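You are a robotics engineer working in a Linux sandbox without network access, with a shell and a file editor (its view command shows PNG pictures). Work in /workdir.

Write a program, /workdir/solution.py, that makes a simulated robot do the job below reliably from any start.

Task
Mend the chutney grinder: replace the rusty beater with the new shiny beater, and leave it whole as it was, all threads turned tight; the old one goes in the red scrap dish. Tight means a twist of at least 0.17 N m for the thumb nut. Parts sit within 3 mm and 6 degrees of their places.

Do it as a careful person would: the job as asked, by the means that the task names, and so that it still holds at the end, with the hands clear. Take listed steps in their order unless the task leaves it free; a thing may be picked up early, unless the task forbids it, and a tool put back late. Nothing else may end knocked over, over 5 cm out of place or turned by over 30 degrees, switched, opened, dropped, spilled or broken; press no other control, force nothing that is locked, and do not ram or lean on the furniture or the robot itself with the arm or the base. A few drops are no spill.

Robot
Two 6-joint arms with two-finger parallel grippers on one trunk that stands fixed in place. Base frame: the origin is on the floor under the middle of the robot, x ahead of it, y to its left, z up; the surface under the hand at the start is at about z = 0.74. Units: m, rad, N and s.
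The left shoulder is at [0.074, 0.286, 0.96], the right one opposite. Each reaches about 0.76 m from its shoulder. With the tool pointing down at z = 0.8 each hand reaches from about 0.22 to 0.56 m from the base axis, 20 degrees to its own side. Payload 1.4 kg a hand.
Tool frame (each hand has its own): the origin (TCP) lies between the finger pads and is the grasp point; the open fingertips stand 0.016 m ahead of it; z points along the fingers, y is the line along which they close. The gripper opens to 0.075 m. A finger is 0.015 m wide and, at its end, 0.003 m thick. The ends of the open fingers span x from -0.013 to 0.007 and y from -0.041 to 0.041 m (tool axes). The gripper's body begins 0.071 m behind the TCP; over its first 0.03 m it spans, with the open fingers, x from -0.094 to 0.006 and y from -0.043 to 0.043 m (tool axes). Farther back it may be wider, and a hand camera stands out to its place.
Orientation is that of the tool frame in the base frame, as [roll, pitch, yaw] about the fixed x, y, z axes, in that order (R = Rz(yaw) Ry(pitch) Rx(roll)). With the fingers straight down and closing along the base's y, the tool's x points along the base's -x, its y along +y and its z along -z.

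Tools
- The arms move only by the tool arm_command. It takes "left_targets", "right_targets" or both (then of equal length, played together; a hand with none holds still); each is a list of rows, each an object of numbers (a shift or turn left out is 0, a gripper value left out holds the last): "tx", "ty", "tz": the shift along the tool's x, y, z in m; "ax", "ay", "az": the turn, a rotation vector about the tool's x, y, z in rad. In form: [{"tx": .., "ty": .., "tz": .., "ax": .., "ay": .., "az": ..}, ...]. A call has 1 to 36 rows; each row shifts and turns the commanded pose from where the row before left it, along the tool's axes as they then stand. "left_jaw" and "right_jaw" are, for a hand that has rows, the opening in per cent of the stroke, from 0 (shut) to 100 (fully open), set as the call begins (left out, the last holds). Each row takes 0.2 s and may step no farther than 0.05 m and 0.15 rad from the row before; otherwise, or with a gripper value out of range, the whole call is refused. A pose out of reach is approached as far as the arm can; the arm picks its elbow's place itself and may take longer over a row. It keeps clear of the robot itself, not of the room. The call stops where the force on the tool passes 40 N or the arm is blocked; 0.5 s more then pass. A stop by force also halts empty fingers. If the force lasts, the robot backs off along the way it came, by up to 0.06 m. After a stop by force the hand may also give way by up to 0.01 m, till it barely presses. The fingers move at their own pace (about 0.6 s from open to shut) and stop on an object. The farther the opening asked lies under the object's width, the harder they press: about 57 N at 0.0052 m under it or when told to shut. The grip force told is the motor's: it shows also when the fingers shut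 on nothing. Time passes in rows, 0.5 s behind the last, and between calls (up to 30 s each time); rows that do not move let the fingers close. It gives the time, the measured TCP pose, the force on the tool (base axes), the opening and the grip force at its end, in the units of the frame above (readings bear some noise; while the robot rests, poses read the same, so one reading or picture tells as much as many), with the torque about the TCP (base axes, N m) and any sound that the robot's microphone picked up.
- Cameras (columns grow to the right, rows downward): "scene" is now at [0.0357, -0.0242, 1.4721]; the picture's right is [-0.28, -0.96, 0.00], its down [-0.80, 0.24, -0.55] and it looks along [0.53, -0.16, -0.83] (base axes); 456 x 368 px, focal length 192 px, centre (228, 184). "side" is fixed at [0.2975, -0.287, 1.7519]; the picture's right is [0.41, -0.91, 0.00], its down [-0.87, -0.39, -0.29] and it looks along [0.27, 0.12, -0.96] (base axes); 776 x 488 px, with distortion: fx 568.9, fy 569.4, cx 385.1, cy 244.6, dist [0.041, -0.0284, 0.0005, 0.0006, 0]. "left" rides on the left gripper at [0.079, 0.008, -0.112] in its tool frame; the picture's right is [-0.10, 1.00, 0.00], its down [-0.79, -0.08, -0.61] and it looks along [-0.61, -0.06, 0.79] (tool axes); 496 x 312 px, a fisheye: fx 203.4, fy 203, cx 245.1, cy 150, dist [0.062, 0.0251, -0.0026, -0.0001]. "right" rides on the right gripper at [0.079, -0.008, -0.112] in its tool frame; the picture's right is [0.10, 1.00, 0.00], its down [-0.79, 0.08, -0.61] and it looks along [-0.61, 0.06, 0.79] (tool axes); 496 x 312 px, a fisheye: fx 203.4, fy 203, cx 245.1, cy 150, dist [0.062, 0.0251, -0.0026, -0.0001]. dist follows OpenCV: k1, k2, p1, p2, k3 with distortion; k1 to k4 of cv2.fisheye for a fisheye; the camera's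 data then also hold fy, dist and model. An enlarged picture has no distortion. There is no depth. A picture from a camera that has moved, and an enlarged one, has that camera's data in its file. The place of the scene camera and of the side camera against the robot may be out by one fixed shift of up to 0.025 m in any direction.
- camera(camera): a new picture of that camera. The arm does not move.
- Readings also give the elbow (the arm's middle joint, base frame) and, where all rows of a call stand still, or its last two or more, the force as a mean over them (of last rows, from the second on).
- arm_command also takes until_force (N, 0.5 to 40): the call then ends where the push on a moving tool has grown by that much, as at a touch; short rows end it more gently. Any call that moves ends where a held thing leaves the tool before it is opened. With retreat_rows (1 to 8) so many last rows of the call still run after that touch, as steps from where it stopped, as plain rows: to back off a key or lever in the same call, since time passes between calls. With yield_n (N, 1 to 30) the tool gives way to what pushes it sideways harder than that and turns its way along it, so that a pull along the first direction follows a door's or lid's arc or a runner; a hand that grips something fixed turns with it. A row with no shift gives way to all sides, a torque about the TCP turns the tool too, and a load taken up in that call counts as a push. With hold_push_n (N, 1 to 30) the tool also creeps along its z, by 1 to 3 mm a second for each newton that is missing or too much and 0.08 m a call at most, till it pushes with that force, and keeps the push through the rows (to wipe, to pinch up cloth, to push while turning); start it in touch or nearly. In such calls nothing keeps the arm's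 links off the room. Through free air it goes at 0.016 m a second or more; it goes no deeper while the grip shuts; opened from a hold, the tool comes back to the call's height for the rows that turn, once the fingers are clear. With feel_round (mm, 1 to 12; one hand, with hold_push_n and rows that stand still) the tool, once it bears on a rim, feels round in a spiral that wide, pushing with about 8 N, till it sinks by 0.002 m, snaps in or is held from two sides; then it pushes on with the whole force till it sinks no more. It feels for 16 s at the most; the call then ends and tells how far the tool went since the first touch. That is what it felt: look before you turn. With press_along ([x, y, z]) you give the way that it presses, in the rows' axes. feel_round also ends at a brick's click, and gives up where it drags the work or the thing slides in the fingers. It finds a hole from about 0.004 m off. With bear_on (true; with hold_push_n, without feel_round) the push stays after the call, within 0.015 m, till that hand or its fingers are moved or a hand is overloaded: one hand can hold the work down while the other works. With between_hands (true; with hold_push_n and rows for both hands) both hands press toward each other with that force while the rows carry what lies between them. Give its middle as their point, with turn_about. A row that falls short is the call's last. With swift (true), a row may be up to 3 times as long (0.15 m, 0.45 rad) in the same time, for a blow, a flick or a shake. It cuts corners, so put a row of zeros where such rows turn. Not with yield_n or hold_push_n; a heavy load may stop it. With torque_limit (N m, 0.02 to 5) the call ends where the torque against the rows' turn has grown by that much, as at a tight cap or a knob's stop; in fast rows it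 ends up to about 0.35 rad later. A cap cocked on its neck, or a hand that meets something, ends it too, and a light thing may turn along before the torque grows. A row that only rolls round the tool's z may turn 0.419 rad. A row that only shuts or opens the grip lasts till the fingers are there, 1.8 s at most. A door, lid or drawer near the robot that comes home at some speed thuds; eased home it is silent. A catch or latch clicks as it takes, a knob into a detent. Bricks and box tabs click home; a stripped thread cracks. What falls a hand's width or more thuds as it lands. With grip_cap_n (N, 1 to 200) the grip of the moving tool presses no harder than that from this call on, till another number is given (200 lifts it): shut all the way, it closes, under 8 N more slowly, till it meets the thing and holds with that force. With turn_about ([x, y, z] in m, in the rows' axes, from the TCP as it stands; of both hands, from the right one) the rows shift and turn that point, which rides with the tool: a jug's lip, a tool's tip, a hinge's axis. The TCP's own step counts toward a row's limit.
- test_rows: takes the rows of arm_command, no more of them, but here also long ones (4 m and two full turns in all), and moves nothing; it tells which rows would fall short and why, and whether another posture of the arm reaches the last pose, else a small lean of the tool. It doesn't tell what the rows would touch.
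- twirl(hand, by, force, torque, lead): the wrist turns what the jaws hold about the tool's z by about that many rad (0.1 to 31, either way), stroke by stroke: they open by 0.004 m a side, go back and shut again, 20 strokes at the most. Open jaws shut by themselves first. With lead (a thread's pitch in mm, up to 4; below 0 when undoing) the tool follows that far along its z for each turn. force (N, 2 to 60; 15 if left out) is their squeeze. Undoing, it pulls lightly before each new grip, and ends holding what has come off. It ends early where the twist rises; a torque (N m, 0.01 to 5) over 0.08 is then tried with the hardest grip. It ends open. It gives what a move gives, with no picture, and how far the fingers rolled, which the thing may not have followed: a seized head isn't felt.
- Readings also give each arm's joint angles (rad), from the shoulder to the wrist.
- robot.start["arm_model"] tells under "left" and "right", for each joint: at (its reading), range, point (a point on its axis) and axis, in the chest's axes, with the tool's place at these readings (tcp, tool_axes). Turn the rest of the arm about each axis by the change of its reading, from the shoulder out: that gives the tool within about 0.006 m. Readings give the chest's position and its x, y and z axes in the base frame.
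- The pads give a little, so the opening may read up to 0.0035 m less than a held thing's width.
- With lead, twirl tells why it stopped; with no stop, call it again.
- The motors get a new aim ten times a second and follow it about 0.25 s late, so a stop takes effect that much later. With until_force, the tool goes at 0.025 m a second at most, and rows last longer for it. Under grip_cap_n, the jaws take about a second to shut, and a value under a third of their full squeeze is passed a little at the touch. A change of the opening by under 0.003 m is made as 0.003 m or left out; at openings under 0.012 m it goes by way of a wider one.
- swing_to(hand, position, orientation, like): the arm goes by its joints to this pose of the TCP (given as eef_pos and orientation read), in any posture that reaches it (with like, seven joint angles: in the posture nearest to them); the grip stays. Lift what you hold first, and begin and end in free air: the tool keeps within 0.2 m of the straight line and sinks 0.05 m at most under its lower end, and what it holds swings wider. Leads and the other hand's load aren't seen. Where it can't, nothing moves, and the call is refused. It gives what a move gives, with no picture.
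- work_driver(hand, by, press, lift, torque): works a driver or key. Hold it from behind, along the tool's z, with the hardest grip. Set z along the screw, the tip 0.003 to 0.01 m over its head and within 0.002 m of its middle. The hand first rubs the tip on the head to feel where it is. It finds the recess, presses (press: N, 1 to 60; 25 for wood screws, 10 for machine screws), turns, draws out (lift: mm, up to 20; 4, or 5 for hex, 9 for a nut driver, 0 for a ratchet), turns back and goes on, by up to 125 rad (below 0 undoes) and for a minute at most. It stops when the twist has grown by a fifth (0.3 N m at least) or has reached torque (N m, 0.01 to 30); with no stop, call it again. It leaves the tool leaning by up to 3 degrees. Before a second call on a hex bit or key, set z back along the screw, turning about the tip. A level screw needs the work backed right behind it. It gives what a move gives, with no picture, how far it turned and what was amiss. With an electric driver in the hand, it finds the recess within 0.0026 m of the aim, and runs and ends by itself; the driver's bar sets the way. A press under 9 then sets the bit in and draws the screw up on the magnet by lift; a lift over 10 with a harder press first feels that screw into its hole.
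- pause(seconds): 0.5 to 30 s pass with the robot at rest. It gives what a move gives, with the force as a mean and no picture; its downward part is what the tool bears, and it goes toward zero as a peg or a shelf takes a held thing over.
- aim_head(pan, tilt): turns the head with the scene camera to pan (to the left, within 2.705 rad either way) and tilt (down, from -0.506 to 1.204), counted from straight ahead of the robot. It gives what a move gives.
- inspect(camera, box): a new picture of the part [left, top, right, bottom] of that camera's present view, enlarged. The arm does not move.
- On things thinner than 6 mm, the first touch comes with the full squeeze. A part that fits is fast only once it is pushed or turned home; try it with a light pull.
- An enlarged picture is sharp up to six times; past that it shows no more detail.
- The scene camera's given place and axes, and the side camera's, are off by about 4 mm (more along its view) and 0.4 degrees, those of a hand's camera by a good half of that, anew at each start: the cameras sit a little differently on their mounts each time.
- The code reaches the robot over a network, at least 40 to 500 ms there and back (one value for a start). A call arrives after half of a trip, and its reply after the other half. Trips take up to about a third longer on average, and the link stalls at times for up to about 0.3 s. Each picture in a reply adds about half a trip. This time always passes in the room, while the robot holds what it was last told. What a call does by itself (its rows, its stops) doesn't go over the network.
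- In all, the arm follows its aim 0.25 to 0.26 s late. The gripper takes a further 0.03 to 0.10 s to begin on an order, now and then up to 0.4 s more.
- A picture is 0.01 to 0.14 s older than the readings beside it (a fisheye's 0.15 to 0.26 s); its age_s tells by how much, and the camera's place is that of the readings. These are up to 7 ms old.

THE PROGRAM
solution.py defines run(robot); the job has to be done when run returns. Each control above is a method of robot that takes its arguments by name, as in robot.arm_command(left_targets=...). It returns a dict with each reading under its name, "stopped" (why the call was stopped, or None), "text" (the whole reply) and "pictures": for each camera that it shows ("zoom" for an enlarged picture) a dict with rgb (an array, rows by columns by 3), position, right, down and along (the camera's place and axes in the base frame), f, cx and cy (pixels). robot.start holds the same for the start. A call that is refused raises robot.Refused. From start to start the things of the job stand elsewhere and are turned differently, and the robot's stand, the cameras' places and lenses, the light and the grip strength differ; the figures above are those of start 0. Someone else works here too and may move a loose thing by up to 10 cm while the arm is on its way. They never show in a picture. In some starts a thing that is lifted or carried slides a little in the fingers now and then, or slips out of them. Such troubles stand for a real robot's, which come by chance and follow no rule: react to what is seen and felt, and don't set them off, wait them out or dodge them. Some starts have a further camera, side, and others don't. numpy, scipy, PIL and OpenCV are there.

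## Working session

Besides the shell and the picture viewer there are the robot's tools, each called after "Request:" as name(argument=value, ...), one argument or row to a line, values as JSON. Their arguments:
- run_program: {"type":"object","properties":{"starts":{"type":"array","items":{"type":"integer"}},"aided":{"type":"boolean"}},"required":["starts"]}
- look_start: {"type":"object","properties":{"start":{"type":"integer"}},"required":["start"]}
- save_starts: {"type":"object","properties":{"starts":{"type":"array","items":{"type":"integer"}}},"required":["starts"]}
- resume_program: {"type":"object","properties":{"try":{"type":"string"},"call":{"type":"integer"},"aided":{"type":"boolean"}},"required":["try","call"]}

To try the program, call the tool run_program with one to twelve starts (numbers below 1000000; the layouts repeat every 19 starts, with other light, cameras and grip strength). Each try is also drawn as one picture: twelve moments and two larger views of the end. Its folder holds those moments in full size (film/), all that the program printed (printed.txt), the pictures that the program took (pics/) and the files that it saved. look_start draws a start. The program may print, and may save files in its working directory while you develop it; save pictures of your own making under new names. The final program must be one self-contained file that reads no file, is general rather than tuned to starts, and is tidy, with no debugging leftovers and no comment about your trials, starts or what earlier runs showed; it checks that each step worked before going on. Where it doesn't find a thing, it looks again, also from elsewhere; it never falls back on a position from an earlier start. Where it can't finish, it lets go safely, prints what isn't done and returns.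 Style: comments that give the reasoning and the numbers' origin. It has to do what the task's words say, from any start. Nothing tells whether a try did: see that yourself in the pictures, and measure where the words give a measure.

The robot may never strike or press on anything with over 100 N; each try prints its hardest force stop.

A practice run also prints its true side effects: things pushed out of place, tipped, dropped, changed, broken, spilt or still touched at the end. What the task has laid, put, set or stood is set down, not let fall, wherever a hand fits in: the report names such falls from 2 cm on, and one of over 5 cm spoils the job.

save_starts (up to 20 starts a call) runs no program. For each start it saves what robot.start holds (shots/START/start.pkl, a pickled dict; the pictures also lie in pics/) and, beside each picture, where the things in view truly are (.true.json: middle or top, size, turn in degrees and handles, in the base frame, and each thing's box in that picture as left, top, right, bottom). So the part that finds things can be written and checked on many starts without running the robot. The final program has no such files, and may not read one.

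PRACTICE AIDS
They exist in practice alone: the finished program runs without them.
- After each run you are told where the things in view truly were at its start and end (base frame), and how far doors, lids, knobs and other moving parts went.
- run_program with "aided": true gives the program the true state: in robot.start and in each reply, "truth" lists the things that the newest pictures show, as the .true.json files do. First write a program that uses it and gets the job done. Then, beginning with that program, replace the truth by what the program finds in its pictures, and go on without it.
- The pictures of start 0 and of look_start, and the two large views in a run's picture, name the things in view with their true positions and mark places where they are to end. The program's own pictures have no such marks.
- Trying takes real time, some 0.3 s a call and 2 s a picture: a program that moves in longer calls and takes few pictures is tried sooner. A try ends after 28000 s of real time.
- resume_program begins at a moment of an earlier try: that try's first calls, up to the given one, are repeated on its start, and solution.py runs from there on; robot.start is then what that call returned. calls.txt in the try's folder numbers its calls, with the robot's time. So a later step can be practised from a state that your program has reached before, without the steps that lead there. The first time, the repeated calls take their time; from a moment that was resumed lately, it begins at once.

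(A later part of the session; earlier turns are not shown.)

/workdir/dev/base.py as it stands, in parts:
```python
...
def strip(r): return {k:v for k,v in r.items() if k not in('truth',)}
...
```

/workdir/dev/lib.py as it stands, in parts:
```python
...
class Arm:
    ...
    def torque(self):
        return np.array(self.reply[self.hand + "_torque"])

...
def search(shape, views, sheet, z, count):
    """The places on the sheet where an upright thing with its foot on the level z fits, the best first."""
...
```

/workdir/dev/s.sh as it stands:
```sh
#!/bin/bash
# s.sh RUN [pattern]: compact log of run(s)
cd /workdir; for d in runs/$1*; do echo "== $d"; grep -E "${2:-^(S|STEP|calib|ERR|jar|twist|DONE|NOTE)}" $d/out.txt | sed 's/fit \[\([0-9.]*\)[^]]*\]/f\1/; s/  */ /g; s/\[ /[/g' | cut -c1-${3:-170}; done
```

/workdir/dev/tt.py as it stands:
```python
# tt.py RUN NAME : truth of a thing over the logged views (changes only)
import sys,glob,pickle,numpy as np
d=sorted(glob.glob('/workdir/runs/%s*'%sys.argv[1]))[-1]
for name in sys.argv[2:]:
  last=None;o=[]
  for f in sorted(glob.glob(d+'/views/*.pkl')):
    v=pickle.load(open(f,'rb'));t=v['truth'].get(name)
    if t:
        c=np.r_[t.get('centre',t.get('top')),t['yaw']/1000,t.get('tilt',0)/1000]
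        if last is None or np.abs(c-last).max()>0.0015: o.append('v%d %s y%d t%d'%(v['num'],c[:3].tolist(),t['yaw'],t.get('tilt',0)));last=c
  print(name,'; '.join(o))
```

Request:
run_program(
  starts=[6,7,8,9,10,11,12,13,14,15,16,17],
  aided=true,
)

```text
start 6: the program ran to its end; ended at 854 s after 433 calls; force stops 0; side effects: none; picture: runs/043_start6/film.png
truly, at the start (base frame, m): chutney jar middle [0.409, -0.047, 0.795], turned -72.0 degrees; shiny beater middle [0.629, -0.151, 0.749], turned -149.0 degrees; thumb nut middle [0.402, -0.025, 0.827], turned -72.0 degrees; chutney jar lid middle [0.407, -0.041, 0.864], turned -72.0 degrees; rusty beater middle [0.402, -0.025, 0.799], turned -72.0 degrees; scrap dish top [0.712, -0.321, 0.744], turned 12.0 degrees; pressing disc middle [0.378, 0.362, 0.769], turned -90.0 degrees; pierced cup middle [0.473, 0.362, 0.773], turned -90.0 degrees; filter lid middle [0.373, 0.262, 0.753], turned -90.0 degrees; red gift box right inner wall middle [0.443, 0.568, 0.741], turned to 0.0 degrees (shut 90.0, open 0.0); filter pot middle [0.473, 0.257, 0.775], turned -90.0 degrees; red gift box right wall top middle [0.443, 0.605, 0.741], turned to 0.0 degrees (shut 90.0, open 0.0); red gift box right front ear middle [0.354, 0.655, 0.741], turned to -0.0 degrees (shut 90.0, open 0.0); brass tray middle [0.448, -0.333, 0.748], turned -90.0 degrees; red gift box right outer wall middle [0.443, 0.642, 0.741], turned to -0.0 degrees (shut 90.0, open 0.0); red gift box right back ear middle [0.532, 0.655, 0.741], turned to 0.0 degrees (shut 90.0, open 0.0)
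truly, at the end (base frame, m): chutney jar middle [0.41, -0.052, 0.795], turned -71.0 degrees; shiny beater middle [0.402, -0.03, 0.799], turned 109.0 degrees; sealing collar middle [0.403, -0.029, 0.813], turned -74.0 degrees; thumb nut middle [0.402, -0.03, 0.827], turned -6.0 degrees; chutney jar lid middle [0.407, -0.046, 0.864], turned -73.0 degrees; rusty beater middle [0.715, -0.318, 0.753], turned 88.0 degrees; scrap dish top [0.712, -0.321, 0.744], turned 12.0 degrees; pressing disc middle [0.378, 0.362, 0.769], turned -90.0 degrees; filter lid middle [0.373, 0.262, 0.753], turned -90.0 degrees; pierced cup middle [0.473, 0.362, 0.773], turned -90.0 degrees; brass tray middle [0.448, -0.333, 0.748], turned -90.0 degrees; filter pot middle [0.473, 0.257, 0.775], turned -90.0 degrees; red gift box right inner wall middle [0.443, 0.568, 0.741], turned to 0.0 degrees (shut 90.0, open 0.0); red gift box right wall top middle [0.443, 0.605, 0.741], turned to 0.0 degrees (shut 90.0, open 0.0); red gift box right front ear middle [0.354, 0.655, 0.741], turned to -0.0 degrees (shut 90.0, open 0.0)
truly, parts that move: red gift box right inner wall turns from 90 (shut) to 0 (open) degrees: 0 at the start, 0 to 0 on the way, 0 at the end; red gift box right wall top turns from 90 (shut) to 0 (open) degrees: 0 at the start, 0 to 0 on the way, 0 at the end; red gift box right front ear turns from 90 (shut) to 0 (open) degrees: -0 at the start, -0 to -0 on the way, -0 at the end; red gift box right outer wall turns from 90 (shut) to 0 (open) degrees: -0 at the start, -0 to -0 on the way, -0 at the end; red gift box right back ear turns from 90 (shut) to 0 (open) degrees: 0 at the start, 0 to 0 on the way, 0 at the end
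done

start 7: the program ran to its end; ended at 942 s after 426 calls; force stops 0; side effects: none; picture: runs/043_start7/film.png
truly, at the start (base frame, m): chutney jar middle [0.436, 0.049, 0.795], turned -81.0 degrees; shiny beater middle [0.624, -0.203, 0.749], turned 135.0 degrees; sealing collar middle [0.433, 0.072, 0.813], turned -81.0 degrees; thumb nut middle [0.433, 0.072, 0.827], turned -81.0 degrees; chutney jar lid middle [0.435, 0.055, 0.864], turned -81.0 degrees; rusty beater middle [0.433, 0.072, 0.799], turned -81.0 degrees; scrap dish top [0.683, -0.388, 0.744], turned -86.0 degrees; pressing disc middle [0.328, 0.362, 0.769], turned -90.0 degrees; pierced cup middle [0.423, 0.362, 0.773], turned -90.0 degrees; red gift box right inner wall middle [0.393, 0.568, 0.741], turned to 0.0 degrees (shut 90.0, open 0.0); filter lid middle [0.323, 0.262, 0.753], turned -90.0 degrees; red gift box right wall top middle [0.393, 0.605, 0.741], turned to 0.0 degrees (shut 90.0, open 0.0); red gift box right front ear middle [0.304, 0.655, 0.741], turned to -0.0 degrees (shut 90.0, open 0.0); filter pot middle [0.423, 0.257, 0.775], turned -90.0 degrees; brass tray middle [0.398, -0.333, 0.748], turned -90.0 degrees; red gift box right outer wall middle [0.393, 0.642, 0.741], turned to -0.0 degrees (shut 90.0, open 0.0)
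truly, at the end (base frame, m): chutney jar middle [0.439, 0.044, 0.795], turned -79.0 degrees; shiny beater middle [0.435, 0.067, 0.799], turned -79.0 degrees; sealing collar middle [0.435, 0.067, 0.813], turned -37.0 degrees; thumb nut middle [0.435, 0.067, 0.827], turned 7.0 degrees; chutney jar lid middle [0.437, 0.05, 0.864], turned -82.0 degrees; rusty beater middle [0.687, -0.386, 0.753], turned 82.0 degrees; scrap dish top [0.683, -0.388, 0.744], turned -86.0 degrees; pressing disc middle [0.328, 0.362, 0.769], turned -90.0 degrees; filter lid middle [0.323, 0.262, 0.753], turned -90.0 degrees; pierced cup middle [0.423, 0.362, 0.773], turned -90.0 degrees; filter pot middle [0.423, 0.257, 0.775], turned -90.0 degrees; brass tray middle [0.398, -0.333, 0.748], turned -90.0 degrees; red gift box right inner wall middle [0.393, 0.568, 0.741], turned to 0.0 degrees (shut 90.0, open 0.0); red gift box right wall top middle [0.393, 0.605, 0.741], turned to 0.0 degrees (shut 90.0, open 0.0); red gift box right front ear middle [0.304, 0.655, 0.741], turned to -0.0 degrees (shut 90.0, open 0.0); napkin middle [0.632, 0.313, 0.758], its own corners [[0.551, 0.354, 0.741], [0.606, 0.26, 0.741], [0.758, 0.276, 0.741], [0.608, 0.364, 0.747]], 20% lying open
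truly, parts that move: red gift box right inner wall turns from 90 (shut) to 0 (open) degrees: 0 at the start, 0 to 0 on the way, 0 at the end; red gift box right wall top turns from 90 (shut) to 0 (open) degrees: 0 at the start, 0 to 0 on the way, 0 at the end; red gift box right front ear turns from 90 (shut) to 0 (open) degrees: -0 at the start, -0 to -0 on the way, -0 at the end; red gift box right outer wall turns from 90 (shut) to 0 (open) degrees: -0 at the start, -0 to -0 on the way, -0 at the end
done

start 8: the program ran to its end; ended at 926 s after 446 calls; force stops 0; side effects: none; picture: runs/043_start8/film.png
truly, at the start (base frame, m): chutney jar middle [0.377, -0.038, 0.795], turned -83.0 degrees; shiny beater middle [0.583, -0.154, 0.749], turned -32.0 degrees; sealing collar middle [0.374, -0.015, 0.813], turned -83.0 degrees; thumb nut middle [0.374, -0.015, 0.827], turned -83.0 degrees; chutney jar lid middle [0.376, -0.032, 0.864], turned -83.0 degrees; rusty beater middle [0.374, -0.015, 0.799], turned -83.0 degrees; scrap dish top [0.643, -0.34, 0.744], turned 139.0 degrees; brass tray middle [0.398, -0.333, 0.748], turned -90.0 degrees; filter lid middle [0.323, 0.262, 0.753], turned -90.0 degrees; filter pot middle [0.423, 0.257, 0.775], turned -90.0 degrees; pressing disc middle [0.328, 0.362, 0.769], turned -90.0 degrees; pierced cup middle [0.423, 0.362, 0.773], turned -90.0 degrees; red scrap dish middle [0.643, -0.34, 0.751], turned 139.0 degrees
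truly, at the end (base frame, m): chutney jar middle [0.376, -0.043, 0.795], turned -83.0 degrees; shiny beater middle [0.374, -0.02, 0.799], turned 97.0 degrees; sealing collar middle [0.374, -0.02, 0.813], turned -75.0 degrees; thumb nut middle [0.373, -0.02, 0.827], turned 5.0 degrees; chutney jar lid middle [0.375, -0.037, 0.864], turned -84.0 degrees; rusty beater middle [0.642, -0.339, 0.753], turned 86.0 degrees; scrap dish top [0.643, -0.34, 0.744], turned 139.0 degrees; pressing disc middle [0.328, 0.362, 0.769], turned -90.0 degrees; filter lid middle [0.323, 0.262, 0.753], turned -90.0 degrees; filter pot middle [0.423, 0.257, 0.775], turned -90.0 degrees; pierced cup middle [0.423, 0.362, 0.773], turned -90.0 degrees; brass tray middle [0.398, -0.333, 0.748], turned -90.0 degrees; red gift box right inner wall middle [0.393, 0.568, 0.741], turned to 0.0 degrees (shut 90.0, open 0.0); red gift box right wall top middle [0.393, 0.605, 0.741], turned to 0.0 degrees (shut 90.0, open 0.0); napkin middle [0.632, 0.313, 0.758], its own corners [[0.551, 0.354, 0.741], [0.606, 0.26, 0.741], [0.758, 0.276, 0.741], [0.608, 0.364, 0.747]], 20% lying open; red gift box right front ear middle [0.304, 0.655, 0.741], turned to -0.0 degrees (shut 90.0, open 0.0)
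truly, parts that move: red gift box right inner wall turns from 90 (shut) to 0 (open) degrees: 0 at the start, 0 to 0 on the way, 0 at the end; red gift box right wall top turns from 90 (shut) to 0 (open) degrees: 0 at the start, 0 to 0 on the way, 0 at the end; red gift box right front ear turns from 90 (shut) to 0 (open) degrees: -0 at the start, -0 to -0 on the way, -0 at the end
done

start 9: the program ran to its end; ended at 876 s after 438 calls; force stops 0; side effects: none; picture: runs/043_start9/film.png
truly, at the start (base frame, m): chutney jar middle [0.411, -0.027, 0.795], turned -22.0 degrees; shiny beater middle [0.643, -0.168, 0.749], turned 109.0 degrees; thumb nut middle [0.39, -0.018, 0.827], turned -22.0 degrees; chutney jar lid middle [0.406, -0.025, 0.864], turned -22.0 degrees; rusty beater middle [0.39, -0.018, 0.799], turned -22.0 degrees; scrap dish top [0.746, -0.33, 0.744], turned -19.0 degrees; pressing disc middle [0.378, 0.362, 0.769], turned -90.0 degrees; pierced cup middle [0.473, 0.362, 0.773], turned -90.0 degrees; filter lid middle [0.373, 0.262, 0.753], turned -90.0 degrees; red gift box right inner wall middle [0.443, 0.568, 0.741], turned to 0.0 degrees (shut 90.0, open 0.0); filter pot middle [0.473, 0.257, 0.775], turned -90.0 degrees; red gift box right front ear middle [0.354, 0.655, 0.741], turned to -0.0 degrees (shut 90.0, open 0.0); red gift box right wall top middle [0.443, 0.605, 0.741], turned to 0.0 degrees (shut 90.0, open 0.0); brass tray middle [0.448, -0.333, 0.748], turned -90.0 degrees; red gift box right outer wall middle [0.443, 0.642, 0.741], turned to -0.0 degrees (shut 90.0, open 0.0); red gift box right back ear middle [0.532, 0.655, 0.741], turned to 0.0 degrees (shut 90.0, open 0.0)
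truly, at the end (base frame, m): chutney jar middle [0.411, -0.03, 0.795], turned -25.0 degrees; shiny beater middle [0.39, -0.02, 0.799], turned -25.0 degrees; sealing collar middle [0.39, -0.02, 0.813], turned -17.0 degrees; thumb nut middle [0.391, -0.02, 0.827], turned 56.0 degrees; chutney jar lid middle [0.406, -0.028, 0.864], turned -26.0 degrees; rusty beater middle [0.753, -0.328, 0.753], turned 84.0 degrees; scrap dish top [0.746, -0.33, 0.744], turned -19.0 degrees; pressing disc middle [0.378, 0.362, 0.769], turned -90.0 degrees; filter lid middle [0.373, 0.262, 0.753], turned -90.0 degrees; brass tray middle [0.448, -0.333, 0.748], turned -90.0 degrees; filter pot middle [0.473, 0.257, 0.775], turned -90.0 degrees; pierced cup middle [0.473, 0.362, 0.773], turned -90.0 degrees; red gift box right inner wall middle [0.443, 0.568, 0.741], turned to 0.0 degrees (shut 90.0, open 0.0); red gift box right wall top middle [0.443, 0.605, 0.741], turned to 0.0 degrees (shut 90.0, open 0.0); red gift box right front ear middle [0.354, 0.655, 0.741], turned to -0.0 degrees (shut 90.0, open 0.0)
truly, parts that move: red gift box right inner wall turns from 90 (shut) to 0 (open) degrees: 0 at the start, 0 to 0 on the way, 0 at the end; red gift box right front ear turns from 90 (shut) to 0 (open) degrees: -0 at the start, -0 to -0 on the way, -0 at the end; red gift box right wall top turns from 90 (shut) to 0 (open) degrees: 0 at the start, 0 to 0 on the way, 0 at the end; red gift box right outer wall turns from 90 (shut) to 0 (open) degrees: -0 at the start, -0 to -0 on the way, -0 at the end; red gift box right back ear turns from 90 (shut) to 0 (open) degrees: 0 at the start, 0 to 0 on the way, 0 at the end
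done

start 10: the program ran to its end; ended at 856 s after 429 calls; force stops 0; side effects: none; picture: runs/043_start10/film.png
truly, at the start (base frame, m): chutney jar middle [0.413, 0.067, 0.795], turned -123.0 degrees; shiny beater middle [0.646, -0.256, 0.749], turned -96.0 degrees; sealing collar middle [0.425, 0.086, 0.813], turned -123.0 degrees; thumb nut middle [0.425, 0.086, 0.827], turned -123.0 degrees; chutney jar lid middle [0.416, 0.072, 0.864], turned -123.0 degrees; rusty beater middle [0.425, 0.086, 0.799], turned -123.0 degrees; scrap dish top [0.684, -0.372, 0.744], turned -79.0 degrees; filter lid middle [0.323, 0.262, 0.753], turned -90.0 degrees; filter pot middle [0.423, 0.257, 0.775], turned -90.0 degrees; brass tray middle [0.398, -0.333, 0.748], turned -90.0 degrees; pressing disc middle [0.328, 0.362, 0.769], turned -90.0 degrees; pierced cup middle [0.423, 0.362, 0.773], turned -90.0 degrees; napkin middle [0.632, 0.313, 0.758], its own corners [[0.551, 0.354, 0.741], [0.606, 0.26, 0.741], [0.758, 0.276, 0.741], [0.608, 0.364, 0.747]], 20% lying open
truly, at the end (base frame, m): chutney jar middle [0.414, 0.06, 0.795], turned -124.0 degrees; shiny beater middle [0.427, 0.079, 0.799], turned 57.0 degrees; sealing collar middle [0.427, 0.08, 0.813], turned -155.0 degrees; thumb nut middle [0.427, 0.08, 0.827], turned -47.0 degrees; chutney jar lid middle [0.417, 0.066, 0.864], turned -125.0 degrees; rusty beater middle [0.689, -0.371, 0.753], turned 83.0 degrees; scrap dish top [0.684, -0.373, 0.744], turned -79.0 degrees; pressing disc middle [0.328, 0.362, 0.769], turned -90.0 degrees; filter lid middle [0.323, 0.262, 0.753], turned -90.0 degrees; pierced cup middle [0.423, 0.362, 0.773], turned -90.0 degrees;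 filter pot middle [0.423, 0.257, 0.775], turned -90.0 degrees; brass tray middle [0.398, -0.333, 0.748], turned -90.0 degrees; red gift box right inner wall middle [0.393, 0.568, 0.741], turned to 0.0 degrees (shut 90.0, open 0.0); red gift box right wall top middle [0.393, 0.605, 0.741], turned to 0.0 degrees (shut 90.0, open 0.0); napkin middle [0.632, 0.313, 0.758], its own corners [[0.551, 0.354, 0.741], [0.606, 0.26, 0.741], [0.758, 0.276, 0.741], [0.608, 0.364, 0.747]], 20% lying open; red gift box right front ear middle [0.304, 0.655, 0.741], turned to -0.0 degrees (shut 90.0, open 0.0)
truly, parts that move: red gift box right inner wall turns from 90 (shut) to 0 (open) degrees: 0 at the start, 0 to 0 on the way, 0 at the end; red gift box right wall top turns from 90 (shut) to 0 (open) degrees: 0 at the start, 0 to 0 on the way, 0 at the end; red gift box right front ear turns from 90 (shut) to 0 (open) degrees: -0 at the start, -0 to -0 on the way, -0 at the end
done

start 11: the program ran to its end; ended at 952 s after 494 calls; force stops 0; side effects: none; picture: runs/043_start11/film.png
truly, at the start (base frame, m): chutney jar middle [0.506, 0.057, 0.795], turned -54.0 degrees; shiny beater middle [0.732, -0.286, 0.749], turned 52.0 degrees; thumb nut middle [0.492, 0.076, 0.827], turned -54.0 degrees; chutney jar lid middle [0.502, 0.062, 0.864], turned -54.0 degrees; rusty beater middle [0.492, 0.076, 0.799], turned -54.0 degrees; scrap dish top [0.6, -0.393, 0.744], turned -96.0 degrees; filter lid middle [0.323, 0.262, 0.753], turned -90.0 degrees; filter pot middle [0.423, 0.257, 0.775], turned -90.0 degrees; brass tray middle [0.398, -0.333, 0.748], turned -90.0 degrees; pressing disc middle [0.328, 0.362, 0.769], turned -90.0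 degrees; pierced cup middle [0.423, 0.362, 0.773], turned -90.0 degrees; leaflet middle [0.714, 0.01, 0.889], turned -89.0 degrees
truly, at the end (base frame, m): chutney jar middle [0.503, 0.052, 0.795], turned -56.0 degrees; shiny beater middle [0.49, 0.072, 0.799], turned -54.0 degrees; sealing collar middle [0.49, 0.072, 0.813], turned -71.0 degrees; thumb nut middle [0.49, 0.071, 0.827], turned -4.0 degrees; chutney jar lid middle [0.499, 0.057, 0.864], turned -56.0 degrees; rusty beater middle [0.6, -0.396, 0.753], turned 91.0 degrees; scrap dish top [0.601, -0.393, 0.744], turned -96.0 degrees; pressing disc middle [0.328, 0.362, 0.769], turned -90.0 degrees; filter lid middle [0.323, 0.262, 0.753], turned -90.0 degrees; filter pot middle [0.423, 0.257, 0.775], turned -90.0 degrees; brass tray middle [0.398, -0.333, 0.748], turned -90.0 degrees; pierced cup middle [0.423, 0.362, 0.773], turned -90.0 degrees; red gift box right inner wall middle [0.393, 0.568, 0.741], turned to 0.0 degrees (shut 90.0, open 0.0); red gift box right wall top middle [0.393, 0.605, 0.741], turned to 0.0 degrees (shut 90.0, open 0.0); red scrap dish middle [0.601, -0.393, 0.751], turned -96.0 degrees; napkin middle [0.632, 0.313, 0.758], its own corners [[0.551, 0.354, 0.741], [0.606, 0.26, 0.741], [0.758, 0.276, 0.741], [0.608, 0.364, 0.747]], 20% lying open
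truly, parts that move: red gift box right inner wall turns from 90 (shut) to 0 (open) degrees: 0 at the start, 0 to 0 on the way, 0 at the end; red gift box right wall top turns from 90 (shut) to 0 (open) degrees: 0 at the start, 0 to 0 on the way, 0 at the end; red gift box right front ear turns from 90 (shut) to 0 (open) degrees: -0 at the start, -0 to -0 on the way, -0 at the end
done

start 12: the program ran to its end; ended at 1145 s after 503 calls; force stops 0; side effects: none; picture: runs/043_start12/film.png
truly, at the start (base frame, m): chutney jar middle [0.489, 0.085, 0.795], turned -113.0 degrees; shiny beater middle [0.535, -0.14, 0.749], turned 9.0 degrees; sealing collar middle [0.498, 0.106, 0.813], turned -113.0 degrees; thumb nut middle [0.498, 0.106, 0.827], turned -113.0 degrees; chutney jar lid middle [0.491, 0.091, 0.864], turned -113.0 degrees; rusty beater middle [0.498, 0.106, 0.799], turned -113.0 degrees; scrap dish top [0.713, -0.311, 0.744], turned -156.0 degrees; filter lid middle [0.323, 0.262, 0.753], turned -90.0 degrees; filter pot middle [0.423, 0.257, 0.775], turned -90.0 degrees; pressing disc middle [0.328, 0.362, 0.769], turned -90.0 degrees; brass tray middle [0.398, -0.333, 0.748], turned -90.0 degrees; pierced cup middle [0.423, 0.362, 0.773], turned -90.0 degrees; leaflet middle [0.692, 0.018, 0.889], turned -92.0 degrees; napkin middle [0.632, 0.313, 0.758], its own corners [[0.551, 0.354, 0.741], [0.606, 0.26, 0.741], [0.758, 0.276, 0.741], [0.608, 0.364, 0.747]], 20% lying open
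truly, at the end (base frame, m): chutney jar middle [0.487, 0.081, 0.795], turned -111.0 degrees; shiny beater middle [0.496, 0.103, 0.799], turned 68.0 degrees; sealing collar middle [0.496, 0.103, 0.813], turned -120.0 degrees; thumb nut middle [0.495, 0.103, 0.827], turned -42.0 degrees; chutney jar lid middle [0.488, 0.087, 0.864], turned -114.0 degrees; rusty beater middle [0.714, -0.311, 0.753], turned 90.0 degrees; scrap dish top [0.713, -0.311, 0.744], turned -156.0 degrees; pressing disc middle [0.328, 0.362, 0.769], turned -90.0 degrees; filter lid middle [0.323, 0.262, 0.753], turned -90.0 degrees; filter pot middle [0.423, 0.257, 0.775], turned -90.0 degrees; pierced cup middle [0.423, 0.362, 0.773], turned -90.0 degrees; brass tray middle [0.398, -0.333, 0.748], turned -90.0 degrees; red gift box right inner wall middle [0.393, 0.568, 0.741], turned to 0.0 degrees (shut 90.0, open 0.0); red gift box right wall top middle [0.393, 0.605, 0.741], turned to 0.0 degrees (shut 90.0, open 0.0); napkin middle [0.632, 0.313, 0.758], its own corners [[0.551, 0.354, 0.741], [0.606, 0.26, 0.741], [0.758, 0.276, 0.741], [0.608, 0.364, 0.747]], 20% lying open; red gift box right front ear middle [0.304, 0.655, 0.741], turned to -0.0 degrees (shut 90.0, open 0.0)
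truly, parts that move: red gift box right inner wall turns from 90 (shut) to 0 (open) degrees: 0 at the start, 0 to 0 on the way, 0 at the end; red gift box right wall top turns from 90 (shut) to 0 (open) degrees: 0 at the start, 0 to 0 on the way, 0 at the end; red gift box right front ear turns from 90 (shut) to 0 (open) degrees: -0 at the start, -0 to -0 on the way, -0 at the end; red gift box right outer wall turns from 90 (shut) to 0 (open) degrees: -0 at the start, -0 to -0 on the way, -0 at the end
done

start 13: the program ran to its end; ended at 973 s after 443 calls; force stops 0; side effects: none; picture: runs/043_start13/film.png
truly, at the start (base frame, m): chutney jar middle [0.435, -0.058, 0.795], turned -107.0 degrees; shiny beater middle [0.61, -0.157, 0.749], turned 132.0 degrees; thumb nut middle [0.442, -0.035, 0.827], turned -107.0 degrees; chutney jar lid middle [0.437, -0.052, 0.864], turned -107.0 degrees; rusty beater middle [0.442, -0.036, 0.799], turned -107.0 degrees; scrap dish top [0.648, -0.331, 0.744], turned -73.0 degrees; filter lid middle [0.323, 0.262, 0.753], turned -90.0 degrees; brass tray middle [0.398, -0.333, 0.748], turned -90.0 degrees; filter pot middle [0.423, 0.257, 0.775], turned -90.0 degrees; pressing disc middle [0.328, 0.362, 0.769], turned -90.0 degrees; pierced cup middle [0.423, 0.362, 0.773], turned -90.0 degrees
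truly, at the end (base frame, m): chutney jar middle [0.436, -0.065, 0.795], turned -106.0 degrees; shiny beater middle [0.443, -0.042, 0.799], turned -106.0 degrees; sealing collar middle [0.443, -0.043, 0.813], turned -119.0 degrees; thumb nut middle [0.443, -0.043, 0.827], turned -30.0 degrees; chutney jar lid middle [0.438, -0.059, 0.864], turned -108.0 degrees; rusty beater middle [0.65, -0.33, 0.753], turned 89.0 degrees; scrap dish top [0.648, -0.331, 0.744], turned -73.0 degrees; pressing disc middle [0.328, 0.362, 0.769], turned -90.0 degrees; filter lid middle [0.323, 0.262, 0.753], turned -90.0 degrees; brass tray middle [0.398, -0.333, 0.748], turned -90.0 degrees; pierced cup middle [0.423, 0.362, 0.773], turned -90.0 degrees; filter pot middle [0.423, 0.257, 0.775], turned -90.0 degrees; red gift box right inner wall middle [0.393, 0.568, 0.741], turned to 0.0 degrees (shut 90.0, open 0.0); red gift box right wall top middle [0.393, 0.605, 0.741], turned to 0.0 degrees (shut 90.0, open 0.0); red gift box right front ear middle [0.304, 0.655, 0.741], turned to -0.0 degrees (shut 90.0, open 0.0); napkin middle [0.632, 0.313, 0.758], its own corners [[0.551, 0.354, 0.741], [0.606, 0.26, 0.741], [0.758, 0.276, 0.741], [0.608, 0.364, 0.747]], 20% lying open
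truly, parts that move: red gift box right inner wall turns from 90 (shut) to 0 (open) degrees: 0 at the start, 0 to 0 on the way, 0 at the end; red gift box right wall top turns from 90 (shut) to 0 (open) degrees: 0 at the start, 0 to 0 on the way, 0 at the end; red gift box right front ear turns from 90 (shut) to 0 (open) degrees: -0 at the start, -0 to -0 on the way, -0 at the end; red gift box right outer wall turns from 90 (shut) to 0 (open) degrees: -0 at the start, -0 to -0 on the way, -0 at the end; red gift box right back ear turns from 90 (shut) to 0 (open) degrees: 0 at the start, 0 to 0 on the way, 0 at the end
done

start 14: the program ran to its end; ended at 844 s after 438 calls; force stops 0; side effects: none; picture: runs/043_start14/film.png
truly, at the start (base frame, m): chutney jar middle [0.445, -0.038, 0.795], turned -71.0 degrees; shiny beater middle [0.609, -0.167, 0.749], turned 109.0 degrees; thumb nut middle [0.438, -0.016, 0.827], turned -71.0 degrees; chutney jar lid middle [0.443, -0.032, 0.864], turned -71.0 degrees; rusty beater middle [0.438, -0.016, 0.799], turned -71.0 degrees; scrap dish top [0.716, -0.322, 0.744], turned -118.0 degrees; brass tray middle [0.398, -0.333, 0.748], turned -90.0 degrees; filter lid middle [0.323, 0.262, 0.753], turned -90.0 degrees; filter pot middle [0.423, 0.257, 0.775], turned -90.0 degrees; pressing disc middle [0.328, 0.362, 0.769], turned -90.0 degrees; pierced cup middle [0.423, 0.362, 0.773], turned -90.0 degrees
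truly, at the end (base frame, m): chutney jar middle [0.449, -0.043, 0.795], turned -69.0 degrees; shiny beater middle [0.441, -0.021, 0.799], turned -69.0 degrees; sealing collar middle [0.44, -0.021, 0.813], turned 2.0 degrees; thumb nut middle [0.44, -0.022, 0.827], turned -72.0 degrees; chutney jar lid middle [0.446, -0.038, 0.864], turned -71.0 degrees; rusty beater middle [0.719, -0.321, 0.753], turned 89.0 degrees; scrap dish top [0.717, -0.322, 0.744], turned -118.0 degrees; pressing disc middle [0.328, 0.362, 0.769], turned -90.0 degrees; filter lid middle [0.323, 0.262, 0.753], turned -90.0 degrees; filter pot middle [0.423, 0.257, 0.775], turned -90.0 degrees; brass tray middle [0.398, -0.333, 0.748], turned -90.0 degrees; pierced cup middle [0.423, 0.362, 0.773], turned -90.0 degrees; red gift box right inner wall middle [0.393, 0.568, 0.741], turned to 0.0 degrees (shut 90.0, open 0.0); red gift box right wall top middle [0.393, 0.605, 0.741], turned to 0.0 degrees (shut 90.0, open 0.0); napkin middle [0.632, 0.313, 0.758], its own corners [[0.551, 0.354, 0.741], [0.606, 0.26, 0.741], [0.758, 0.276, 0.741], [0.608, 0.364, 0.747]], 20% lying open; red gift box right front ear middle [0.304, 0.655, 0.741], turned to -0.0 degrees (shut 90.0, open 0.0)
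truly, parts that move: red gift box right inner wall turns from 90 (shut) to 0 (open) degrees: 0 at the start, 0 to 0 on the way, 0 at the end; red gift box right wall top turns from 90 (shut) to 0 (open) degrees: 0 at the start, 0 to 0 on the way, 0 at the end; red gift box right front ear turns from 90 (shut) to 0 (open) degrees: -0 at the start, -0 to -0 on the way, -0 at the end; red gift box right outer wall turns from 90 (shut) to 0 (open) degrees: -0 at the start, -0 to -0 on the way, -0 at the end
done

start 15: the program ran to its end; ended at 817 s after 426 calls; force stops 0; side effects: none; picture: runs/043_start15/film.png
truly, at the start (base frame, m): chutney jar middle [0.406, -0.026, 0.795], turned -116.0 degrees; shiny beater middle [0.635, -0.156, 0.749], turned -130.0 degrees; sealing collar middle [0.416, -0.005, 0.813], turned -116.0 degrees; thumb nut middle [0.416, -0.005, 0.827], turned -116.0 degrees; chutney jar lid middle [0.409, -0.021, 0.864], turned -116.0 degrees; rusty beater middle [0.416, -0.005, 0.799], turned -116.0 degrees; scrap dish top [0.634, -0.379, 0.744], turned -114.0 degrees; filter lid middle [0.323, 0.262, 0.753], turned -90.0 degrees; brass tray middle [0.398, -0.333, 0.748], turned -90.0 degrees; filter pot middle [0.423, 0.257, 0.775], turned -90.0 degrees; pressing disc middle [0.328, 0.362, 0.769], turned -90.0 degrees; pierced cup middle [0.423, 0.362, 0.773], turned -90.0 degrees
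truly, at the end (base frame, m): chutney jar middle [0.407, -0.029, 0.795], turned -115.0 degrees; shiny beater middle [0.417, -0.009, 0.799], turned 65.0 degrees; sealing collar middle [0.417, -0.008, 0.813], turned -109.0 degrees; thumb nut middle [0.417, -0.009, 0.827], turned -29.0 degrees; chutney jar lid middle [0.41, -0.024, 0.864], turned -116.0 degrees; rusty beater middle [0.632, -0.377, 0.753], turned 83.0 degrees; scrap dish top [0.634, -0.379, 0.744], turned -114.0 degrees; pressing disc middle [0.328, 0.362, 0.769], turned -90.0 degrees; filter lid middle [0.323, 0.262, 0.753], turned -90.0 degrees; pierced cup middle [0.423, 0.362, 0.773], turned -90.0 degrees; filter pot middle [0.423, 0.257, 0.775], turned -90.0 degrees; brass tray middle [0.398, -0.333, 0.748], turned -90.0 degrees; red gift box right inner wall middle [0.393, 0.568, 0.741], turned to 0.0 degrees (shut 90.0, open 0.0); red gift box right wall top middle [0.393, 0.605, 0.741], turned to 0.0 degrees (shut 90.0, open 0.0); red gift box right front ear middle [0.304, 0.655, 0.741], turned to -0.0 degrees (shut 90.0, open 0.0); napkin middle [0.632, 0.313, 0.758], its own corners [[0.551, 0.354, 0.741], [0.606, 0.26, 0.741], [0.758, 0.276, 0.741], [0.608, 0.364, 0.747]], 20% lying open
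truly, parts that move: red gift box right inner wall turns from 90 (shut) to 0 (open) degrees: 0 at the start, 0 to 0 on the way, 0 at the end; red gift box right wall top turns from 90 (shut) to 0 (open) degrees: 0 at the start, 0 to 0 on the way, 0 at the end; red gift box right front ear turns from 90 (shut) to 0 (open) degrees: -0 at the start, -0 to -0 on the way, -0 at the end; red gift box right outer wall turns from 90 (shut) to 0 (open) degrees: -0 at the start, -0 to -0 on the way, -0 at the end
done

start 16: the program ran to its end; ended at 875 s after 439 calls; force stops 0; side effects: none; picture: runs/043_start16/film.png
truly, at the start (base frame, m): chutney jar middle [0.468, -0.048, 0.795], turned -32.0 degrees; shiny beater middle [0.591, -0.266, 0.749], turned 2.0 degrees; thumb nut middle [0.448, -0.036, 0.827], turned -32.0 degrees; chutney jar lid middle [0.463, -0.045, 0.864], turned -32.0 degrees; rusty beater middle [0.448, -0.036, 0.799], turned -32.0 degrees; scrap dish top [0.681, -0.388, 0.744], turned -97.0 degrees; pressing disc middle [0.328, 0.362, 0.769], turned -90.0 degrees; pierced cup middle [0.423, 0.362, 0.773], turned -90.0 degrees; filter lid middle [0.323, 0.262, 0.753], turned -90.0 degrees; filter pot middle [0.423, 0.257, 0.775], turned -90.0 degrees; red gift box right inner wall middle [0.393, 0.568, 0.741], turned to 0.0 degrees (shut 90.0, open 0.0); brass tray middle [0.398, -0.333, 0.748], turned -90.0 degrees; red gift box right wall top middle [0.393, 0.605, 0.741], turned to 0.0 degrees (shut 90.0, open 0.0); red gift box right front ear middle [0.304, 0.655, 0.741], turned to -0.0 degrees (shut 90.0, open 0.0); red gift box right outer wall middle [0.393, 0.642, 0.741], turned to -0.0 degrees (shut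 90.0, open 0.0); red gift box right back ear middle [0.482, 0.655, 0.741], turned to 0.0 degrees (shut 90.0, open 0.0)
truly, at the end (base frame, m): chutney jar middle [0.468, -0.052, 0.795], turned -35.0 degrees; shiny beater middle [0.45, -0.039, 0.799], turned 145.0 degrees; sealing collar middle [0.45, -0.038, 0.813], turned -38.0 degrees; thumb nut middle [0.45, -0.039, 0.827], turned 51.0 degrees; chutney jar lid middle [0.463, -0.049, 0.864], turned -37.0 degrees; rusty beater middle [0.685, -0.388, 0.753], turned 83.0 degrees; scrap dish top [0.682, -0.389, 0.744], turned -97.0 degrees; pressing disc middle [0.328, 0.362, 0.769], turned -90.0 degrees; filter lid middle [0.323, 0.262, 0.753], turned -90.0 degrees; brass tray middle [0.398, -0.333, 0.748], turned -90.0 degrees; filter pot middle [0.423, 0.257, 0.775], turned -90.0 degrees; pierced cup middle [0.423, 0.362, 0.773], turned -90.0 degrees; red gift box right inner wall middle [0.393, 0.568, 0.741], turned to 0.0 degrees (shut 90.0, open 0.0); red gift box right wall top middle [0.393, 0.605, 0.741], turned to 0.0 degrees (shut 90.0, open 0.0); napkin middle [0.632, 0.313, 0.758], its own corners [[0.551, 0.354, 0.741], [0.606, 0.26, 0.741], [0.758, 0.276, 0.741], [0.608, 0.364, 0.747]], 20% lying open; red gift box right front ear middle [0.304, 0.655, 0.741], turned to -0.0 degrees (shut 90.0, open 0.0)
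truly, parts that move: red gift box right inner wall turns from 90 (shut) to 0 (open) degrees: 0 at the start, 0 to 0 on the way, 0 at the end; red gift box right wall top turns from 90 (shut) to 0 (open) degrees: 0 at the start, 0 to 0 on the way, 0 at the end; red gift box right front ear turns from 90 (shut) to 0 (open) degrees: -0 at the start, -0 to -0 on the way, -0 at the end; red gift box right outer wall turns from 90 (shut) to 0 (open) degrees: -0 at the start, -0 to -0 on the way, -0 at the end; red gift box right back ear turns from 90 (shut) to 0 (open) degrees: 0 at the start, 0 to 0 on the way, 0 at the end
done

start 17: the program ran to its end; ended at 870 s after 432 calls; force stops 0; side effects: none; picture: runs/043_start17/film.png
truly, at the start (base frame, m): chutney jar middle [0.42, -0.043, 0.795], turned -78.0 degrees; shiny beater middle [0.575, -0.145, 0.749], turned 70.0 degrees; sealing collar middle [0.415, -0.02, 0.813], turned -78.0 degrees; thumb nut middle [0.415, -0.02, 0.827], turned -78.0 degrees; chutney jar lid middle [0.418, -0.037, 0.864], turned -78.0 degrees; rusty beater middle [0.415, -0.02, 0.799], turned -78.0 degrees; scrap dish top [0.608, -0.334, 0.744], turned -71.0 degrees; brass tray middle [0.398, -0.333, 0.748], turned -90.0 degrees; filter lid middle [0.323, 0.262, 0.753], turned -90.0 degrees; filter pot middle [0.423, 0.257, 0.775], turned -90.0 degrees; pressing disc middle [0.328, 0.362, 0.769], turned -90.0 degrees; red scrap dish middle [0.608, -0.334, 0.751], turned -71.0 degrees; pierced cup middle [0.423, 0.362, 0.773], turned -90.0 degrees
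truly, at the end (base frame, m): chutney jar middle [0.421, -0.051, 0.795], turned -81.0 degrees; shiny beater middle [0.418, -0.028, 0.799], turned -80.0 degrees; sealing collar middle [0.418, -0.028, 0.813], turned -86.0 degrees; thumb nut middle [0.417, -0.028, 0.827], turned -119.0 degrees; chutney jar lid middle [0.42, -0.045, 0.864], turned -82.0 degrees; rusty beater middle [0.61, -0.333, 0.753], turned 86.0 degrees; scrap dish top [0.608, -0.334, 0.744], turned -71.0 degrees; pressing disc middle [0.328, 0.362, 0.769], turned -90.0 degrees; filter lid middle [0.323, 0.262, 0.753], turned -90.0 degrees; filter pot middle [0.423, 0.257, 0.775], turned -90.0 degrees; brass tray middle [0.398, -0.333, 0.748], turned -90.0 degrees; pierced cup middle [0.423, 0.362, 0.773], turned -90.0 degrees; red gift box right inner wall middle [0.393, 0.568, 0.741], turned to 0.0 degrees (shut 90.0, open 0.0); red gift box right wall top middle [0.393, 0.605, 0.741], turned to 0.0 degrees (shut 90.0, open 0.0); red scrap dish middle [0.608, -0.334, 0.751], turned -71.0 degrees; napkin middle [0.632, 0.313, 0.758], its own corners [[0.551, 0.354, 0.741], [0.606, 0.26, 0.741], [0.758, 0.276, 0.741], [0.608, 0.364, 0.747]], 20% lying open
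truly, parts that move: red gift box right inner wall turns from 90 (shut) to 0 (open) degrees: 0 at the start, 0 to 0 on the way, 0 at the end; red gift box right wall top turns from 90 (shut) to 0 (open) degrees: 0 at the start, 0 to 0 on the way, 0 at the end; red gift box right front ear turns from 90 (shut) to 0 (open) degrees: -0 at the start, -0 to -0 on the way, -0 at the end
done
```

```bash
cd /workdir; dev/s.sh 043 '^(ERR|NOTE the|twist|DONE|.*Failed:|.*Error)' 120
```

```text
== runs/043_start10
twist 0.31 0.05
DONE
== runs/043_start11
twist 0.33999999999999997 0.03
DONE
== runs/043_start12
twist 0.35 0.09
DONE
== runs/043_start13
twist 0.35000000000000003 0.04
DONE
== runs/043_start14
twist 0.34 0.06
DONE
== runs/043_start15
twist 0.32 0.06
DONE
== runs/043_start16
twist 0.32999999999999996 0.03
DONE
== runs/043_start17
twist 0.35000000000000003 0.05
DONE
== runs/043_start6
twist 0.32 0.04
DONE
== runs/043_start7
twist 0.31 0.04
DONE
== runs/043_start8
NOTE the shiny beater slipped out of the fingers
twist 0.33 0.05
DONE
== runs/043_start9
twist 0.30000000000000004 0.03
DONE
```

```bash
cd /workdir
grep -B9 -A14 "NOTE the" runs/043_start8/out.txt | cut -c1-260; python3 dev/tt.py 043_start8 'shiny beater'
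```

```text
  view 26 r
S r v26 shiny beater [ 0.581  -0.1491  0.7428] y148 t0.2 fit [0.71, 0.71, 0.71, 0.71, 0.71, 0.71, 0.71, 0.71, 0.71, 0.71, 0.71, 0.44, 0.34] dguess [ 1.1 -2.5  1. ] dtrue [-2.   4.9  2.8] y0 t0
  . r t125.8 n1  [ 0.5794 -0.1518  0.7832] e [-0.2 -0.4  2.2] [-0.2 -0.1 -0.1] F [-0.7  0.2  1.2] T [0.03 0.07 0.  ] w 0.0328 g 0.0 
  . r t127.3 n4  [ 0.5794 -0.1519  0.7676] e [-0.2 -0.5  1.6] [-0.2  0.  -0. ] F [-2.3  0.2  1.9] T [ 0.    0.04 -0.04] w 0.0328 g 0.2 
  . r t128.5 n2  [ 0.579  -0.1511  0.7662] e [-0.5  0.3  0.2] [-0.3  0.  -0. ] F [-3.4 -1.1  1.4] T [0.01 0.05 0.  ] w 0.0328 g 0.2 
  . r t130.1 n3 {'jaw': 0.0} [ 0.5797 -0.1513  0.7661] e [0.2 0.1 0.1] [-0.  -0.1 -0. ] F [-0.7  0.2  1.2] T [-0.01  0.05 -0.03] w 0.0168 g 57.9 
  . r t131.4 n3  [ 0.5793 -0.1513  0.781 ] e [-0.3  0.1 -5. ] [-0.1  0.1  0. ] F [-0.6 -0.2 -2.6] T [-0.01 -0.03 -0.04] w 0.0168 g 58.1 
  . r t132.5 n1 {'swing': 1} [ 0.5795 -0.1511  0.7836] e [-0.1  0.3 -2.4] [-0.  -0.1 -0. ] F [ 3.5  1.5 -1.9] T [ 0.02 -0.02 -0.02] w 0.0168 g 58.1 
  . r t134.5 n13  [ 0.545  -0.1771  0.7985] e [110.7  94.    6.2] [-0.2  1.7 41.9] F [0.8 0.4 0.3] T [0.   0.02 0.02] w 0.0 g 44.7 ['stopped in row 4 (right hand): the held thing left the tool; the commanded pose is now the measured one']
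NOTE the shiny beater slipped out of the fingers
  . r t136.3 n3 {'jaw': 43.87} [ 0.5465 -0.1769  0.8001] e [1.5 0.2 1.6] [ 0.  -0.2 -0. ] F [-3.1 -0.4 -0.1] T [0.03 0.   0.01] w 0.033 g 0.1 
  . r t137.3 n1 {'swing': 1} [ 0.5445 -0.177   0.7984] e [-0.5  0.1 -0.1] [-0.   0.1  0. ] F [0.9 0.  1.1] T [0.   0.07 0.01] w 0.033 g 0.0 
  . r t138.7 n3  [ 0.5454 -0.1765  0.8359] e [ 0.4  0.7 -2.5] [-0. -0. -0.] F [ 0.   0.4 -2.2] T [ 0.01 -0.07  0.01] w 0.033 g 0.0 
  . r t139.7 n1 {'swing': 1} [ 0.5455 -0.1764  0.836 ] e [ 0.5  0.8 -2.4] [-0. -0. -0.] F [ 0.3 -0.3 -2.4] T [ 0.   -0.08  0.  ] w 0.033 g 0.1 
  . r t142.5 n10  [ 0.5302 -0.1727  0.8229] e [0.6 0.2 1. ] [0.2 0.2 0.2] F [-2.9 -1.1 -0.2] T [ 0.03 -0.04  0.05] w 0.033 g 0.1 
  view 27 r
S r v27 shiny beater [ 0.5803 -0.1394  0.7399] y147 t0.1 fit [0.72, 0.72, 0.72, 0.72, 0.72, 0.72, 0.72, 0.72, 0.72, 0.72, 0.72, 0.44, 0.36] dguess [34.2 36.2 -0.1] dtrue [-1.7  7.6 -0.1] y1 t0
  . r t144.6 n1 {'swing': 1} [ 0.5303 -0.1726  0.823 ] e [0.7 0.3 1.1] [0.2 0.2 0.2] F [-3.4 -0.8  0.2] T [0.03 0.   0.01] w 0.033 g 0.0 
  . r t147.6 n11 {'jaw': 43.87} [ 0.5795 -0.1424  0.804 ] e [ 0.6 -0.8  0.9] [-0.  -0.4 -0.5] F [-7.4 -2.1 -0.1] T [-0.05 -0.02 -0.06] w 0.033 g 0.1 
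  view 28 r
S r v28 shiny beater [ 0.5784 -0.1401  0.7418] y147 t0.2 fit [0.71, 0.71, 0.7, 0.7, 0.7, 0.7, 0.7, 0.7, 0.7, 0.7, 0.7, 0.45, 0.32] dguess [-1.9 -0.7  1.9] dtrue [-3.6  6.9  1.8] y1 t0
  . r t149.6 n1  [ 0.5767 -0.1434  0.7819] e [-0.2 -1.1  1.9] [-0.1 -0.2 -0.6] F [-0.9 -0.1  0.9] T [-0.03  0.05 -0.07] w 0.033 g 0.1 
  . r t151.2 n4  [ 0.5766 -0.1435  0.7654] e [-0.4 -1.1  0.4] [-0.2  0.  -0.6] F [-5.9 -1.7  1.4] T [ 0.    0.02 -0.02] w 0.033 g 0.1 
  . r t152.4 n2  [ 0.5776 -0.1421  0.7657] e [0.6 0.2 0.7] [-0.1 -0.1 -0.5] F [-4.6 -1.3  1.4] T [ 0.02  0.03 -0.07] w 0.033 g 0.1 
shiny beater v1 [0.583, -0.154, 0.749] y-32 t0; v27 [0.582, -0.147, 0.749] y-34 t0; v29 [0.435, -0.274, 0.78] y-85 t0; v31 [0.436, -0.274, 0.753] y-85 t0; v53 [0.401, -0.082, 0.873] y-42 t0; v55 [0.416, -0.095, 0.799] y-42 t0; v61 [0.414, -0.097, 0.799] y-43 t0; v70 [0.374, -0.02, 0.799] y97 t0
```

```bash
cd /workdir; cat > dev/odd.py <<'E'
# odd.py RUN : unusual things in the logs: poor fits, slides in the hand, big moves, stops, sounds
import sys,glob,re,numpy as np
for d in sorted(glob.glob('/workdir/runs/%s*'%sys.argv[1])):
    o=[];step=0
    for l in open(d+'/out.txt'):
        if l.startswith('STEP'): step=int(l.split()[1])
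        m=re.match(r'S (\w) v(\S+) (.*?) \[.*? t([\d.]+) fit \[([\d.]+).*dguess (\[.*?\])?',l)
        if m and m[2]!='-':
            g=np.array(m[6][1:-1].split(),float) if m[6] else np.zeros(3); f=float(m[5]); held=m[3].endswith('*')
            if f<0.55 or np.linalg.norm(g)>(2.5 if held else 16): o.append('%d:v%s %s f%.2f %s'%(step,m[2],m[3],f,g.round(0).astype(int).tolist()))
        if l.startswith('  . '):
            x=re.search(r"\['(.*)'\]",l)
            if x and not re.fullmatch(r"heard: (a )?(pop|snap).*|.*torque.*",x[1]): o.append('%d:%s'%(step,x[1][:70]))
        if l.startswith(('NOTE the','ERROR','   refused')) or 'Failed:' in l: o.append('%d:%s'%(step,l.strip()[:90]))
    print(d.split('/')[-1],' | '.join(o))
E
python3 dev/odd.py 043; python3 dev/odd.py 042
```

```text
043_start10 7:v45 rusty beater f0.52 [0, 0, 1]
043_start11 6:v45 collar* f0.68 [3, 0, -2] | 7:v47 rusty beater f0.50 [0, 0, 1]
043_start12 6:v47 collar* f0.74 [3, 0, -2]
043_start13 6:v43 collar* f0.70 [3, 0, -1] | 7:v45 rusty beater f0.54 [0, -1, 2]
043_start14 10:v57 thumb nut f0.29 [31, -14, 1] | 10:v58 thumb nut f0.75 [38, -12, 0]
043_start15 10:v60 thumb nut f0.54 [-2, -2, 2]
043_start16 
043_start17 6:v43 collar* f0.70 [2, 0, -2]
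043_start6 6:v43 collar* f0.65 [2, 1, -1] | 12:v64 lid f0.88 [57, 17, 2]
043_start7 12:v64 lid f0.90 [60, 10, 2]
043_start8 1:stopped in row 4 (right hand): the held thing left the tool; the comma | 1:NOTE the shiny beater slipped out of the fingers | 1:v27 shiny beater f0.72 [34, 36, 0] | 12:v67 lid* f0.74 [1, -1, -3]
043_start9 1:v27 shiny beater* f0.72 [-1, 1, -8] | 8:v52 shiny beater* f0.70 [-1, 0, -7]
042_start4 12:v70 lid* f0.76 [1, -2, 0]
```

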